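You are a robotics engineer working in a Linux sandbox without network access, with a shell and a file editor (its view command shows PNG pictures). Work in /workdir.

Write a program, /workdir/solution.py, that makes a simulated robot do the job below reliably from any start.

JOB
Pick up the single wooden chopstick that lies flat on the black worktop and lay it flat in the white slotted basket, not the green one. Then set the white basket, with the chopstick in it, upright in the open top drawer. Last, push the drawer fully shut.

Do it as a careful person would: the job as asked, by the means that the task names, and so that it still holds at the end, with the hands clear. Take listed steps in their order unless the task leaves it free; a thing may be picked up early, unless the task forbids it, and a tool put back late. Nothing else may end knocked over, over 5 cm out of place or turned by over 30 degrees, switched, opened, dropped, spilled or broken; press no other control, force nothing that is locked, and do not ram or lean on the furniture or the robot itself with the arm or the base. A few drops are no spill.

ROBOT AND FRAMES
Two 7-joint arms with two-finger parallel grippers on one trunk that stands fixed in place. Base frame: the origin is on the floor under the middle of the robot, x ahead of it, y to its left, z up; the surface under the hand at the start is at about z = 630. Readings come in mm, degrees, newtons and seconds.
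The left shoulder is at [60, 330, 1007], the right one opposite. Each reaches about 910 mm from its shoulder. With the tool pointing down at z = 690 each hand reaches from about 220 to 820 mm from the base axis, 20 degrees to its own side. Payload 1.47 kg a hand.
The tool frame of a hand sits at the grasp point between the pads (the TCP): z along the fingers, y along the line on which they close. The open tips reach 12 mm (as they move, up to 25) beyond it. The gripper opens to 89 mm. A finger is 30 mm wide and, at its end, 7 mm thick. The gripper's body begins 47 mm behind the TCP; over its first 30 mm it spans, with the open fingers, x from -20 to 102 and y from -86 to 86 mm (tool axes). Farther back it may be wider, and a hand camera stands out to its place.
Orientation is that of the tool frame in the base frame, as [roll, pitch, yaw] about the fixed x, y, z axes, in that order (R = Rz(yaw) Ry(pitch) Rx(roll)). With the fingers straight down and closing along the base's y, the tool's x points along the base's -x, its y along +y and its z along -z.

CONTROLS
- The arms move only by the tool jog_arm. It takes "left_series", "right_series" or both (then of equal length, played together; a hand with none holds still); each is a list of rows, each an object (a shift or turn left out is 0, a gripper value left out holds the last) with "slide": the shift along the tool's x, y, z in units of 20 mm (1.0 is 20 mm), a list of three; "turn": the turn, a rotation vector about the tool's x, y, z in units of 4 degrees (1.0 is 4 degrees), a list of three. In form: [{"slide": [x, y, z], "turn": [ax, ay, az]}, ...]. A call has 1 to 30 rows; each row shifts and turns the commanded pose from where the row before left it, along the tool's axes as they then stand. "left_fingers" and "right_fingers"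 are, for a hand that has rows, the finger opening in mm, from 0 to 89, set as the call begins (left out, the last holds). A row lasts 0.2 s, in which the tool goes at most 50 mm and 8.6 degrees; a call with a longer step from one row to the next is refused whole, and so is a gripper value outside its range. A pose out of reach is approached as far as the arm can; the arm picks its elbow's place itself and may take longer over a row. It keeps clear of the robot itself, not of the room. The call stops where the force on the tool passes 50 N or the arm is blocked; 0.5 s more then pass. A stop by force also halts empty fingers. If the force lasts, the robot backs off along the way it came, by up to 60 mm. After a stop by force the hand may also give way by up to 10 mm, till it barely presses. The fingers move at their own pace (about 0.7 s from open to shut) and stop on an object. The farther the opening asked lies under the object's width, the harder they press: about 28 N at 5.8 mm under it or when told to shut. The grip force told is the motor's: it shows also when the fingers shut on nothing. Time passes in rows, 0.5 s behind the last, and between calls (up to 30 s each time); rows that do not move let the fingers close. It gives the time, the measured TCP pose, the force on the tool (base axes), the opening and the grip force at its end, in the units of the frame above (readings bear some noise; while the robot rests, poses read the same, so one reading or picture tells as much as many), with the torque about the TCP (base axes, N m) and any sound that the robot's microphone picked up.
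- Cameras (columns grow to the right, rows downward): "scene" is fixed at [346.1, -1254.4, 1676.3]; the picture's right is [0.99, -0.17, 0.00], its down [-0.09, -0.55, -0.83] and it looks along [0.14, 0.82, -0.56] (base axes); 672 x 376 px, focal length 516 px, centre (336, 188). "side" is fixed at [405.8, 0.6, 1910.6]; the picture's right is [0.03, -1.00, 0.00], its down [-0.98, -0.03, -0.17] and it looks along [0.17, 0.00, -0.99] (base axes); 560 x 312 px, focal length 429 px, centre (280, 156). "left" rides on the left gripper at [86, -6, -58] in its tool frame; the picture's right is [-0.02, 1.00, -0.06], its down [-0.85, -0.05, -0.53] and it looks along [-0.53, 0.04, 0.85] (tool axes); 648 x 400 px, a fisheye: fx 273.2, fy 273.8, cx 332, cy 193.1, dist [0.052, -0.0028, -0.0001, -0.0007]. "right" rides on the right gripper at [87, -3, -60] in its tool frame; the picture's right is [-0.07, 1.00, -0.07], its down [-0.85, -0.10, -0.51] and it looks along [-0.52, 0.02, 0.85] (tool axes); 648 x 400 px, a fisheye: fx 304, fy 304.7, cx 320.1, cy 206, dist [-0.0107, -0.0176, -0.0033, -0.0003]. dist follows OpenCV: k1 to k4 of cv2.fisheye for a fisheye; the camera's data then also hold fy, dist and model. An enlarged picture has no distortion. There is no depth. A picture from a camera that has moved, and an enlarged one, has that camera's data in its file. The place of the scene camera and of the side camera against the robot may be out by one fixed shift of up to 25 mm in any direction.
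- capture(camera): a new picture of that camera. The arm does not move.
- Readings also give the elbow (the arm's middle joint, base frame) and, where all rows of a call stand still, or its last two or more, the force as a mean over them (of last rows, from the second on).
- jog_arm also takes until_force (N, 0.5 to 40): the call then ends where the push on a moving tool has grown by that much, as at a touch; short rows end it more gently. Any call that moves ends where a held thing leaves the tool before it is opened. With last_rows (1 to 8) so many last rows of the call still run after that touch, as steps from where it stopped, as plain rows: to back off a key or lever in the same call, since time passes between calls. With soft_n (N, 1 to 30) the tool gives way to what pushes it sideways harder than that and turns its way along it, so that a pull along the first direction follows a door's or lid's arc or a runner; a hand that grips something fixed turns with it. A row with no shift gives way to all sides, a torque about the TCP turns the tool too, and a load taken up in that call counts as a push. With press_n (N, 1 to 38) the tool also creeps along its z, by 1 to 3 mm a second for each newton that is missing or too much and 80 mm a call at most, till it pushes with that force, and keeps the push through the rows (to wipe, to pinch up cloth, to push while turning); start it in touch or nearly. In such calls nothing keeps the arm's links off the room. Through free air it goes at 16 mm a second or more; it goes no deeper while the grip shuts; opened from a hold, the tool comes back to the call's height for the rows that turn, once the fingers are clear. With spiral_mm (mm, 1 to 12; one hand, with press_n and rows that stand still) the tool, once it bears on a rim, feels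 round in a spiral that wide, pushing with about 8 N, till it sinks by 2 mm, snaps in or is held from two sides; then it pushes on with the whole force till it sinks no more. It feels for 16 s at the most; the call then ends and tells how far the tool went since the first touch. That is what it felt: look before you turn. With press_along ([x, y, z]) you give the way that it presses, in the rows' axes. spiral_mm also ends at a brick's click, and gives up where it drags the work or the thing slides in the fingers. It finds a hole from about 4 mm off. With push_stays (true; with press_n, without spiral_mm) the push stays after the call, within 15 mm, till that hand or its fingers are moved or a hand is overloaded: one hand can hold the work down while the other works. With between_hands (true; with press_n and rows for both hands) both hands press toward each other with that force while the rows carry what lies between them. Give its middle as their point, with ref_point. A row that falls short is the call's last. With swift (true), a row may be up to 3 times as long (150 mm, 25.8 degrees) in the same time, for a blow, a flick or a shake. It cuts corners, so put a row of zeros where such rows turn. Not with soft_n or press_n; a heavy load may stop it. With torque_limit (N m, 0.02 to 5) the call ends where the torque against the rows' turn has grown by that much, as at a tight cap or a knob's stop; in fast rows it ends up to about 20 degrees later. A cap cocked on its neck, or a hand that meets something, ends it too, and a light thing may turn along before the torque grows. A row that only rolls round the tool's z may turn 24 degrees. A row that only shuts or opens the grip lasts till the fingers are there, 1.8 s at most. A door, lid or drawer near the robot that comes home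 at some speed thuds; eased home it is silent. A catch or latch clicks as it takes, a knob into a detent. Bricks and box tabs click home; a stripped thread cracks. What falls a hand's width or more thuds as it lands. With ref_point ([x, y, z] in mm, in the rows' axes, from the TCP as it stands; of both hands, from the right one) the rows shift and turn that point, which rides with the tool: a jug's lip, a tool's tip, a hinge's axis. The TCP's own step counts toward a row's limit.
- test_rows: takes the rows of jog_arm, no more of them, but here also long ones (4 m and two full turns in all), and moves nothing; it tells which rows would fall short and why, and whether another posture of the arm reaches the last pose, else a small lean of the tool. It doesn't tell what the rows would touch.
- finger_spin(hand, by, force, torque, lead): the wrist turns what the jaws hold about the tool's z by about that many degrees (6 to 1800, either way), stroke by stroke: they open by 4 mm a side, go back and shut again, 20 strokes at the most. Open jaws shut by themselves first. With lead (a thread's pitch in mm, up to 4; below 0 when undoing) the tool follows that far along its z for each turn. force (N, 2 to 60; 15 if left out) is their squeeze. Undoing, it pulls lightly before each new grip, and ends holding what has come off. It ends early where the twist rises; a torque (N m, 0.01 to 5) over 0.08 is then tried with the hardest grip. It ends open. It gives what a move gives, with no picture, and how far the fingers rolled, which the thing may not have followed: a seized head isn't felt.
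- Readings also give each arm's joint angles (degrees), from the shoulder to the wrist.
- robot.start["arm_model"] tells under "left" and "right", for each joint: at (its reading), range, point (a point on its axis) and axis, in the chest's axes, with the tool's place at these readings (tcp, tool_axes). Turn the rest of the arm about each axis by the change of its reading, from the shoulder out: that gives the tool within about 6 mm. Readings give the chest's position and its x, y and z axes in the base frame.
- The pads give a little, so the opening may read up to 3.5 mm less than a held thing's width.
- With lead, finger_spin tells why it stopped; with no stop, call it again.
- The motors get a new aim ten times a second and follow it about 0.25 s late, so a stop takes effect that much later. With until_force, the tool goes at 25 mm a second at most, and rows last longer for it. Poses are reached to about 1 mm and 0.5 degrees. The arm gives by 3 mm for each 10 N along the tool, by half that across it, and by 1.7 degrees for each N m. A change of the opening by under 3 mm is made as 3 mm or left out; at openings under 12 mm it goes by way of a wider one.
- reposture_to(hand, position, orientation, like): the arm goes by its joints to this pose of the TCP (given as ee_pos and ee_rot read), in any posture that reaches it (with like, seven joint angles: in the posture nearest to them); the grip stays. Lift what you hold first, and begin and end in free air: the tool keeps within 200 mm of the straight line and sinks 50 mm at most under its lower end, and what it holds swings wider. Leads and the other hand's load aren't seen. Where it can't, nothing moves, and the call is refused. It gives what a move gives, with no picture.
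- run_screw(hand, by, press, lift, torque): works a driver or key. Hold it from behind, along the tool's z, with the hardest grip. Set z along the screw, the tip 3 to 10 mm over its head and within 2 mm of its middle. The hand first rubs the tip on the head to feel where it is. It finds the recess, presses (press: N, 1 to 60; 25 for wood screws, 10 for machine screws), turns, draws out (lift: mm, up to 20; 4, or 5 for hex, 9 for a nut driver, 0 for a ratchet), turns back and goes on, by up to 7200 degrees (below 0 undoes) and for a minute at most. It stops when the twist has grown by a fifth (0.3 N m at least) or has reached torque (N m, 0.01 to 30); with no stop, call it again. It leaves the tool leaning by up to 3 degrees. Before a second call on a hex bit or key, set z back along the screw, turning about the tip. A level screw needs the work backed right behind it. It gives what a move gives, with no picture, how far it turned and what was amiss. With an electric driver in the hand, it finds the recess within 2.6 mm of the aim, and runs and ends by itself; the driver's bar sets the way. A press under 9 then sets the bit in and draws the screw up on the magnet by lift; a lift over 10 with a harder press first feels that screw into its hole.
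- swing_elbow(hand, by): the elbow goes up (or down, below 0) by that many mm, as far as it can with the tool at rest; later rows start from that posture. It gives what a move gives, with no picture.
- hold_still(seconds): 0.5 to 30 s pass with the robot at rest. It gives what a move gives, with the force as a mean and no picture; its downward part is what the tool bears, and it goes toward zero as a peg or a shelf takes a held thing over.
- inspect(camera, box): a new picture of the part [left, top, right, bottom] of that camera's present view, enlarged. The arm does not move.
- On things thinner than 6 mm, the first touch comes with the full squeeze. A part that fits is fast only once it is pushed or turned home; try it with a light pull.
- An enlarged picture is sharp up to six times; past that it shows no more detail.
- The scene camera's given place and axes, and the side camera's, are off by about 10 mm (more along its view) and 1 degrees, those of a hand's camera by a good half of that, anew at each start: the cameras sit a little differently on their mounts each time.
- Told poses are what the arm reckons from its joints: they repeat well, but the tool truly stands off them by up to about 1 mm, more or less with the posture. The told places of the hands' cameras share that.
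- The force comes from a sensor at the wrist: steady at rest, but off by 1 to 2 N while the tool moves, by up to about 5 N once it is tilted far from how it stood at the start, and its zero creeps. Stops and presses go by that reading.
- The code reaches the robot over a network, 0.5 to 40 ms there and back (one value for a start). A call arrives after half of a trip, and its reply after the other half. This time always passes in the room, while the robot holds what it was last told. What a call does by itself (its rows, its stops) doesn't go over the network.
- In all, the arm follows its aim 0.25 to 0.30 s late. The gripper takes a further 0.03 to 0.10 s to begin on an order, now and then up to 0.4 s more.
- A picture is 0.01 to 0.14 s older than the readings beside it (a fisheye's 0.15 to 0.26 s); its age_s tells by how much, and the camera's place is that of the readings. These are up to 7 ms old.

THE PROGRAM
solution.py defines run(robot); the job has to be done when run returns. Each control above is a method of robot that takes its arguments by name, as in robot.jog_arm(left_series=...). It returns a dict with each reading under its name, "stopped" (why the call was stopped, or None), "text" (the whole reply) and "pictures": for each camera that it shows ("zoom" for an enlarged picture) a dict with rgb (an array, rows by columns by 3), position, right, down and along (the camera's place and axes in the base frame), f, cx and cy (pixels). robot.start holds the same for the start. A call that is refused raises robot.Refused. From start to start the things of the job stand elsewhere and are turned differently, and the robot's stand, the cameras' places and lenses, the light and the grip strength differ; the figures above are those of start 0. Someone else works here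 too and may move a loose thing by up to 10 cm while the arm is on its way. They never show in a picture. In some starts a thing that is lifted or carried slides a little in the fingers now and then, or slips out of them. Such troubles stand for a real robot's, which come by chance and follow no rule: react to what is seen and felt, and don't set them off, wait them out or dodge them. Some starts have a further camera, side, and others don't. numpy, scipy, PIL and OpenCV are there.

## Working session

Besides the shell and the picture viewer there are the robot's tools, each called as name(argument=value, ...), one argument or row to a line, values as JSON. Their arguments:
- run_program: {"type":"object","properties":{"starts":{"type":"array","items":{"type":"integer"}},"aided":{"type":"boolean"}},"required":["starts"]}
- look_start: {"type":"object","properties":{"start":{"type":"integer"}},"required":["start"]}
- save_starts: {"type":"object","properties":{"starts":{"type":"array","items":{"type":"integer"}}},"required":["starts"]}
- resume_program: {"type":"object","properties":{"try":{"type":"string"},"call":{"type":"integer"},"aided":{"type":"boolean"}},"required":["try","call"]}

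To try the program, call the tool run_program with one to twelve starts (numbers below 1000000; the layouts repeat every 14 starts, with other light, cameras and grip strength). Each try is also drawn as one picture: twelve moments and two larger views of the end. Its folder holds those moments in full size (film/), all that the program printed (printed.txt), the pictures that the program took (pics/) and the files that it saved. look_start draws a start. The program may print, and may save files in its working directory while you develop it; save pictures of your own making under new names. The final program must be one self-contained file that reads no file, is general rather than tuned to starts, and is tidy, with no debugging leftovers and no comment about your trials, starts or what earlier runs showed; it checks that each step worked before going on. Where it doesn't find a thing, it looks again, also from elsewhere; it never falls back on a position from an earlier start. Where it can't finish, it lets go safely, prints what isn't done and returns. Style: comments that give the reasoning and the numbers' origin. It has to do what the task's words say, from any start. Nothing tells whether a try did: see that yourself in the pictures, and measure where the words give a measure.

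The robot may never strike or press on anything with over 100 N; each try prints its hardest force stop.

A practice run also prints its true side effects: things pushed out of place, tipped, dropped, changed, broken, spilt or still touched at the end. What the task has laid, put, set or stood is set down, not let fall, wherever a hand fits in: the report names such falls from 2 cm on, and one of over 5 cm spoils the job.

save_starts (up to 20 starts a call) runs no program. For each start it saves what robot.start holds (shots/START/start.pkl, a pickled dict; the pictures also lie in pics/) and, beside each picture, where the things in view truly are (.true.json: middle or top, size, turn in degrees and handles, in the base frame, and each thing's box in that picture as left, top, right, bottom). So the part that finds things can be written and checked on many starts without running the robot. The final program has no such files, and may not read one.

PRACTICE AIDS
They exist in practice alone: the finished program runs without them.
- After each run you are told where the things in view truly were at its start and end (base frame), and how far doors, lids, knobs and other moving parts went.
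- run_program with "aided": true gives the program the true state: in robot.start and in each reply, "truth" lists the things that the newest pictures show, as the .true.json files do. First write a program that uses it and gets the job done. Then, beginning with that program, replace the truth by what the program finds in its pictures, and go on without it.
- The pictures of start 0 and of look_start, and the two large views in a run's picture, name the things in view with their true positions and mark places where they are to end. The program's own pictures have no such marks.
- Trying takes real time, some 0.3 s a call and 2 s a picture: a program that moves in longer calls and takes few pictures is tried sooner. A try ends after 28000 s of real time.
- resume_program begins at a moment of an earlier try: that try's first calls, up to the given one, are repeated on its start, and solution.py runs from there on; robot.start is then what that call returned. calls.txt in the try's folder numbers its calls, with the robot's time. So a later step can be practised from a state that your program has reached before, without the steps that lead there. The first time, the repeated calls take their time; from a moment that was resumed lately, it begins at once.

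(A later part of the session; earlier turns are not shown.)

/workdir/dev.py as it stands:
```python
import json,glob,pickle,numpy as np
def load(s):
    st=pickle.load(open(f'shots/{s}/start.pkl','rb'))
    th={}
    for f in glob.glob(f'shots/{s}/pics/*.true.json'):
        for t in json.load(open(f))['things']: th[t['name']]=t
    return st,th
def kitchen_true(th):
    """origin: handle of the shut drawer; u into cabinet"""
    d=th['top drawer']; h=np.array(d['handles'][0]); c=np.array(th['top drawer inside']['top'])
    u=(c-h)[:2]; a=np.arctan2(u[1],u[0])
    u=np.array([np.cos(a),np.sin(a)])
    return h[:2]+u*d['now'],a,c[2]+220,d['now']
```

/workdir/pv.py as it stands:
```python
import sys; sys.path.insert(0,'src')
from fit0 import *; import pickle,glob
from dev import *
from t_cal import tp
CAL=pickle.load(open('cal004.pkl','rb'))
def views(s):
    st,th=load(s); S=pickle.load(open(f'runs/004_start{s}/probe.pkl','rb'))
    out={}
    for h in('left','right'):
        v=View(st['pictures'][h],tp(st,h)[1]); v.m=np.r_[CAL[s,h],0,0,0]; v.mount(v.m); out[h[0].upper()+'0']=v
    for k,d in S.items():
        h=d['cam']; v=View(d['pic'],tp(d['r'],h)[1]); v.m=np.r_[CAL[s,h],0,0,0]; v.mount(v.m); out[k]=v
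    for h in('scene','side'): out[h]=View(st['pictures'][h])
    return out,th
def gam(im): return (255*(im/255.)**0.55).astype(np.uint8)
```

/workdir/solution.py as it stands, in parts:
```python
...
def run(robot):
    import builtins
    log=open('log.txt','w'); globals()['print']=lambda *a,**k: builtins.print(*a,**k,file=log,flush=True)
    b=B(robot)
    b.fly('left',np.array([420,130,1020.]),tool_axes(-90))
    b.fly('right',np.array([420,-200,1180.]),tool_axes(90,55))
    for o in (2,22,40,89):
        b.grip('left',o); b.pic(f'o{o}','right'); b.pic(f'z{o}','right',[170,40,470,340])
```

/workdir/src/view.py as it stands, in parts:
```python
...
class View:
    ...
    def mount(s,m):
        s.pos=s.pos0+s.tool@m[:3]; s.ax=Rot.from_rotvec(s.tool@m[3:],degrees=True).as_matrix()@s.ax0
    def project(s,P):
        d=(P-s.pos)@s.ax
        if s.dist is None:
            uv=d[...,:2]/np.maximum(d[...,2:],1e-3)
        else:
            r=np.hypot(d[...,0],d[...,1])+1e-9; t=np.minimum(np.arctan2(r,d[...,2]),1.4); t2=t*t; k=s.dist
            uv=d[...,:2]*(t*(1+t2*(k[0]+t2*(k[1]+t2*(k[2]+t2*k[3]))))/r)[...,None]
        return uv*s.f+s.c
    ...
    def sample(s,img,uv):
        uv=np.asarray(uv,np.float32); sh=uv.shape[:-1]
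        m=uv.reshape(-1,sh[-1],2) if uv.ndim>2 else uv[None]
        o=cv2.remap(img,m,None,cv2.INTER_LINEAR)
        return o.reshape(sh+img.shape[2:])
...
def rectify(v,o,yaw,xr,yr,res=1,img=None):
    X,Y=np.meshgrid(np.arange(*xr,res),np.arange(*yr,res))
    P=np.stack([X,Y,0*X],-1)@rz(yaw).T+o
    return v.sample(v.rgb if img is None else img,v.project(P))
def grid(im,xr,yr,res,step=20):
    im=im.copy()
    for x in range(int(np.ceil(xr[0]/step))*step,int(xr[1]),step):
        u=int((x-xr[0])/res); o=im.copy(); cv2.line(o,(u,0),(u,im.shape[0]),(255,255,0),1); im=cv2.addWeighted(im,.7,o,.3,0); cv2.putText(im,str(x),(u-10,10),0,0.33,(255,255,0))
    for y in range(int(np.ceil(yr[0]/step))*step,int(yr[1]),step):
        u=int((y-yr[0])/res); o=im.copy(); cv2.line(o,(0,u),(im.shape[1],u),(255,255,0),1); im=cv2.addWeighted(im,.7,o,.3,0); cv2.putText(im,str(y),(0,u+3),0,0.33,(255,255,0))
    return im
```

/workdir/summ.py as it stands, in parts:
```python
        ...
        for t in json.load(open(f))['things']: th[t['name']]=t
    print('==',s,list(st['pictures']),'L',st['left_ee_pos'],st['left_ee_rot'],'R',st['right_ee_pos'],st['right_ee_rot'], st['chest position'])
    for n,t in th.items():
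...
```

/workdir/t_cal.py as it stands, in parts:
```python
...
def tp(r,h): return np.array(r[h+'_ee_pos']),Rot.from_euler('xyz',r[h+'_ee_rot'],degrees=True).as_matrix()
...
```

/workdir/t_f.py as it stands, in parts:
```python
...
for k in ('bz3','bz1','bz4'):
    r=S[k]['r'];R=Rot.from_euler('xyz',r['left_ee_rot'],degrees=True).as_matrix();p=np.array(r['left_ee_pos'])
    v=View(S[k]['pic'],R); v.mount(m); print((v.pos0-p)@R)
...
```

View /workdir/viz/a.png

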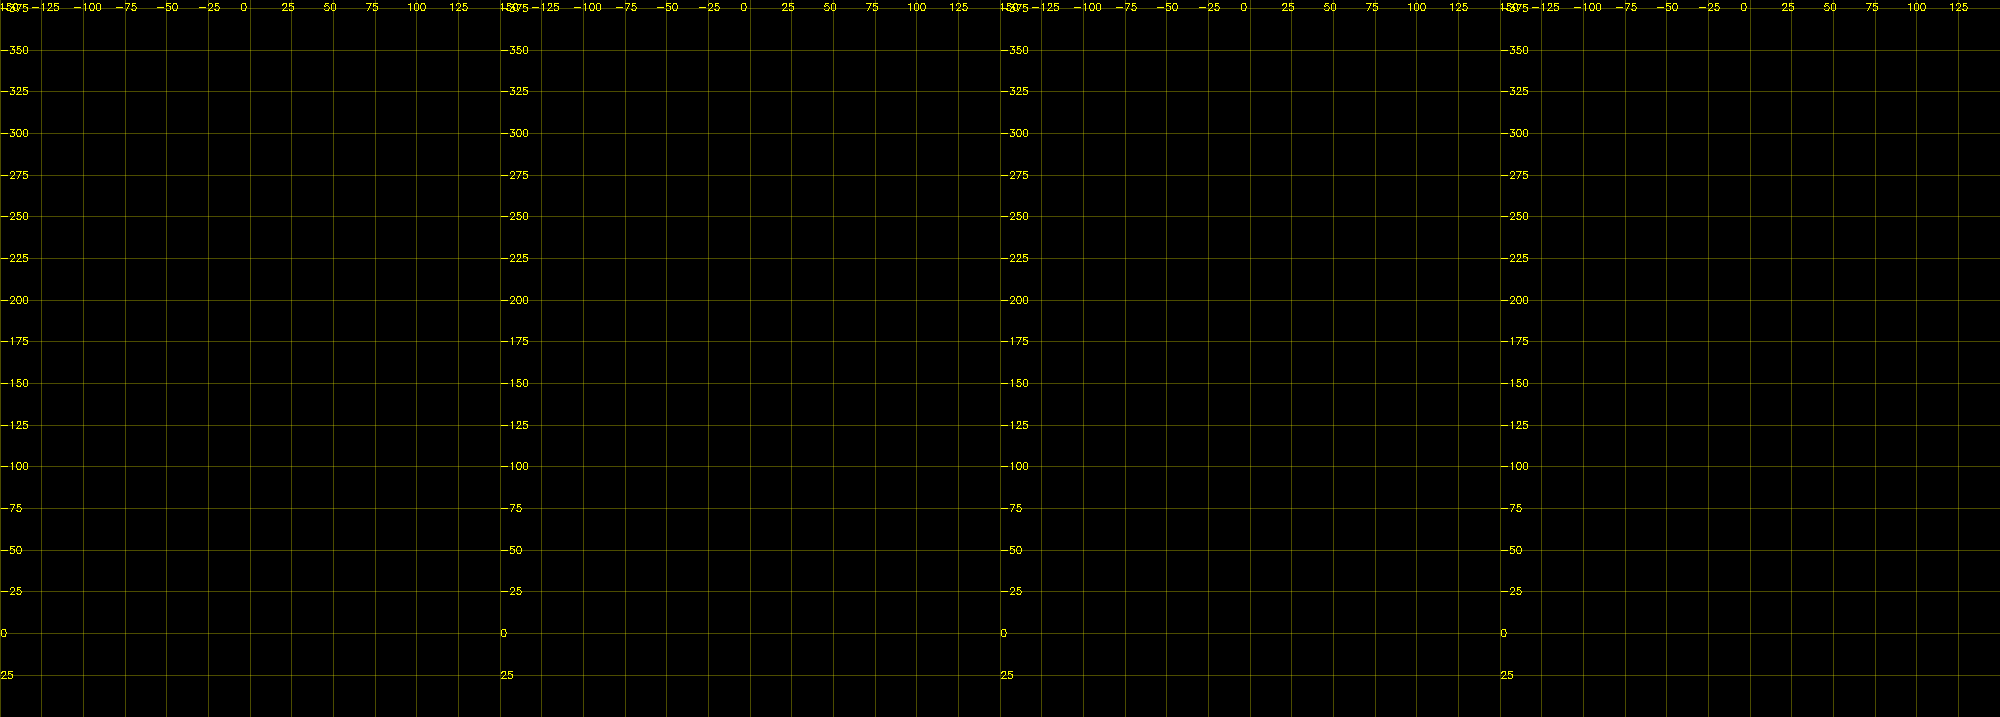

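```bash
cd /workdir; sed -i 's/np.array(\[420,-200,1180.\]),tool_axes(90,55)/np.array([420,-120,1050.]),tool_axes(90,-55)/' solution.py; tail -5 solution.py
```

```text
    b=B(robot)
    b.fly('left',np.array([420,130,1020.]),tool_axes(-90))
    b.fly('right',np.array([420,-120,1050.]),tool_axes(90,-55))
    for o in (2,22,40,89):
        b.grip('left',o); b.pic(f'o{o}','right'); b.pic(f'z{o}','right',[170,40,470,340])
```

run_program(
  starts=[0],
  aided=true,
)

```text
start 0: the program ran to its end; ended at 19 s after 14 calls; force stops 0; side effects: none; picture: runs/006_start0/film.png
truly, at the start (base frame, mm): chopstick middle [784.0, 301.0, 853.0], turned -28.0 degrees; white basket top [702.0, 18.0, 853.0], turned -99.0 degrees; slotted basket middle [706.0, 18.0, 874.0], turned -99.0 degrees; top drawer inside top [558.0, -400.0, 630.0], turned -96.0 degrees; top drawer middle [548.0, -399.0, 663.0], slid to 280.0 (shut 0.0, open 420.0)
truly, at the end (base frame, mm): chopstick middle [784.0, 301.0, 853.0], turned -28.0 degrees; white basket top [702.0, 18.0, 853.0], turned -99.0 degrees; slotted basket middle [706.0, 18.0, 874.0], turned -99.0 degrees; top drawer inside top [558.0, -400.0, 630.0], turned -96.0 degrees; top drawer middle [548.0, -399.0, 663.0], slid to 280.0 (shut 0.0, open 420.0)
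truly, parts that move: top drawer slides from 0 (shut) to 420 (open) mm: 280 at the start, 280 to 280 on the way, 280 at the end
```

```bash
cd /workdir; head -6 runs/006_start0/log.txt | cut -c1-250; python - <<'E'
from pv import *
S=pickle.load(open('runs/006_start0/probe.pkl','rb'))
ims=[]
for k in ('o2','o22','o40','o89'):
    d=S[k]; v=View(d['pic'],tp(d['r'],'right')[1]); v.mount(np.r_[CAL[0,'right'],0,0,0])
    p,R=tp(d['r'],'left'); c=(v.pos-p)@R; print(c)
    a=np.arange(-125,125,0.6); b=np.arange(-330,50,0.6); A,Bz=np.meshgrid(a,b)
    P=np.stack([0*A,A,Bz],-1)
    ims.append(grid(gam(v.sample(v.rgb,v.project(P@R.T+p))),(-125,125),(-330,50),0.6,25))
cv2.imwrite('viz/a.png',np.hstack(ims)[:,:,::-1])
E
```

```text
ik [ 29.4 -12.7  -0.3 121.6  -0.1  71.1 119.1] [0.]
fly left t 5.7 [419.8, 130.5, 1020.1] [-179.8, 0.0, 90.1] F [-0.4, 0.0, -0.1] M [0.0, -0.06, 0.01] o 88.9 0.0 q [29.3, -12.6, -0.3, 121.5, 0.0, 71.3, 119.1] {}
   fk err [ 0.  -0.  -0.3]
ik [ 166.3 -142.8   -7.8  134.2  -88.2  121.   169. ] [0.]
fly right t 11.6 [419.2, -120.7, 1049.9] [179.8, 54.9, -90.2] F [0.0, -0.3, 0.0] M [0.0, -0.06, -0.07] o 88.9 0.0 q [87.7, -63.6, -65.4, 142.0, -10.3, 43.8, 121.4] {}
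   fk err [0.4 0.2 0.2]
[-351.7    6.3    7.2]
[-351.7    6.3    7.2]
[-351.7    6.3    7.2]
[-351.7    6.3    7.2]
```

View /workdir/viz/a.png

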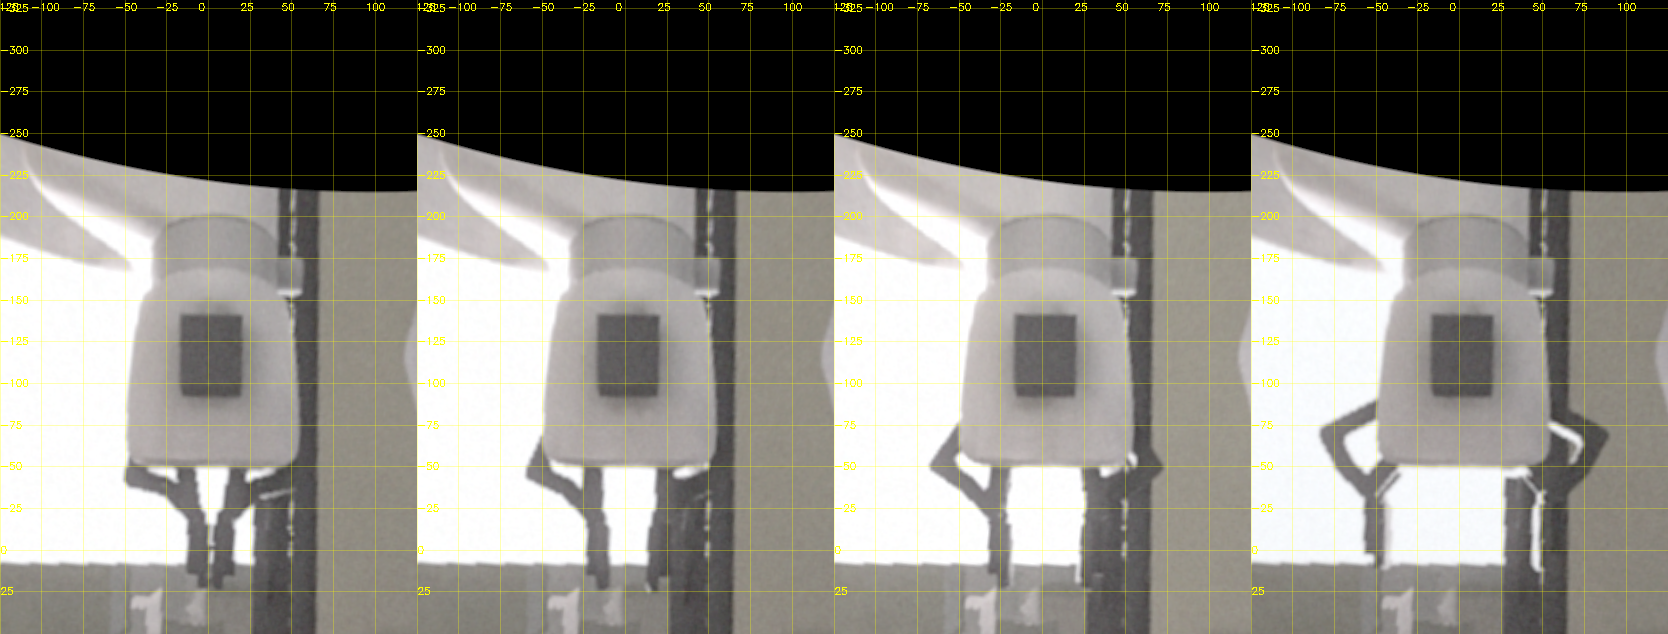

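```bash
cd /workdir; python - <<'E'
from pv import *
print({(tuple(load(s)[1].get('chopstick',{}).get('size',[])),tuple(load(s)[1]['slotted basket']['size'])) for s in range(20)})
ims=[]
for s in range(20):
    st,th=load(s); o,a,zt,op=kitchen_true(th)
    if s<14 and s not in(0,1,5,6,10,11,12): continue
    if s in (16,17,18): continue
    v=View(st['pictures']['side']); xr=(-50,650);yr=(-100,1100)
    im=grid(gam(rectify(v,np.r_[o,zt],np.degrees(a),xr,yr,1.8)),xr,yr,1.8,100); cv2.putText(im,str(s),(20,40),0,1,(255,0,0),2); ims.append(im)
cv2.imwrite('viz/a.png',np.vstack([np.hstack(ims[:5]),np.hstack(ims[5:10])])[:,:,::-1])
for s in (0,14,1,15,2,16,3,17,4,18,5,19):
    st,th=load(s); o,a,zt,op=kitchen_true(th); K=rz(np.degrees(a))
    f=lambda n:np.r_[((np.array(th[n]['centre'])-np.r_[o,zt])@K)[:2],(th[n]['yaw']-np.degrees(a))%180].round()
    print(s,round(np.degrees(a)),(-np.r_[o,0]@K)[:2].round(),op,f('chopstick'),f('slotted basket'),st['left_ee_pos'],st['right_ee_pos'])
E
```

```text
{((240.0, 7.0, 7.0), (277.0, 111.0, 48.0))}
0 -5 [-609.  345.] 280.0 [143. 719. 157.] [ 92. 430.  86.] [317.5, 43.8, 1152.8] [408.2, -289.3, 1105.5]
14 -5 [-609.  345.] 280.0 [143. 719. 157.] [ 92. 430.  86.] [385.1, 70.9, 1095.1] [320.0, -225.4, 1159.0]
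1 -2 [-610.  268.] 280.0 [180. 645.  91.] [118. 382.  11.] [385.4, 72.0, 1080.3] [350.6, -173.6, 1172.6]
15 -2 [-610.  268.] 280.0 [180. 645.  91.] [118. 382.  11.] [381.9, 85.5, 1162.1] [320.7, -224.8, 1164.0]
2 50 [-635.  336.] 280.0 [195. 816.  63.] [129. 490.  58.] [67.5, 730.3, 1064.9] [462.8, 2.9, 1100.2]
16 50 [-635.  336.] 280.0 [195. 816.  63.] [129. 490.  58.] [69.0, 730.2, 1084.2] [386.0, 65.2, 1123.9]
3 -3 [-572.  233.] 307.2 [186. 576.  30.] [136. 255.  68.] [388.6, 558.8, 1128.9] [386.5, -254.6, 1100.1]
17 -3 [-572.  233.] 307.2 [186. 576.  30.] [136. 255.  68.] [388.9, 558.8, 1109.5] [346.5, -183.3, 1174.0]
4 39 [-659.  328.] 294.7 [164. 674.  59.] [114. 197.  67.] [191.1, 708.1, 1086.7] [317.6, 42.7, 1174.2]
18 39 [-660.  327.] 294.7 [162. 676.  59.] [113. 197.  67.] [73.4, 730.1, 1092.5] [386.3, 66.1, 1106.0]
5 45 [-637.  287.] 304.4 [254. 404. 108.] [117. 304.  71.] [348.4, 468.6, 1105.8] [389.3, 38.8, 1123.6]
19 45 [-637.  287.] 304.4 [254. 404. 108.] [117. 304.  71.] [418.4, 469.3, 1082.5] [318.0, 43.3, 1160.9]
```

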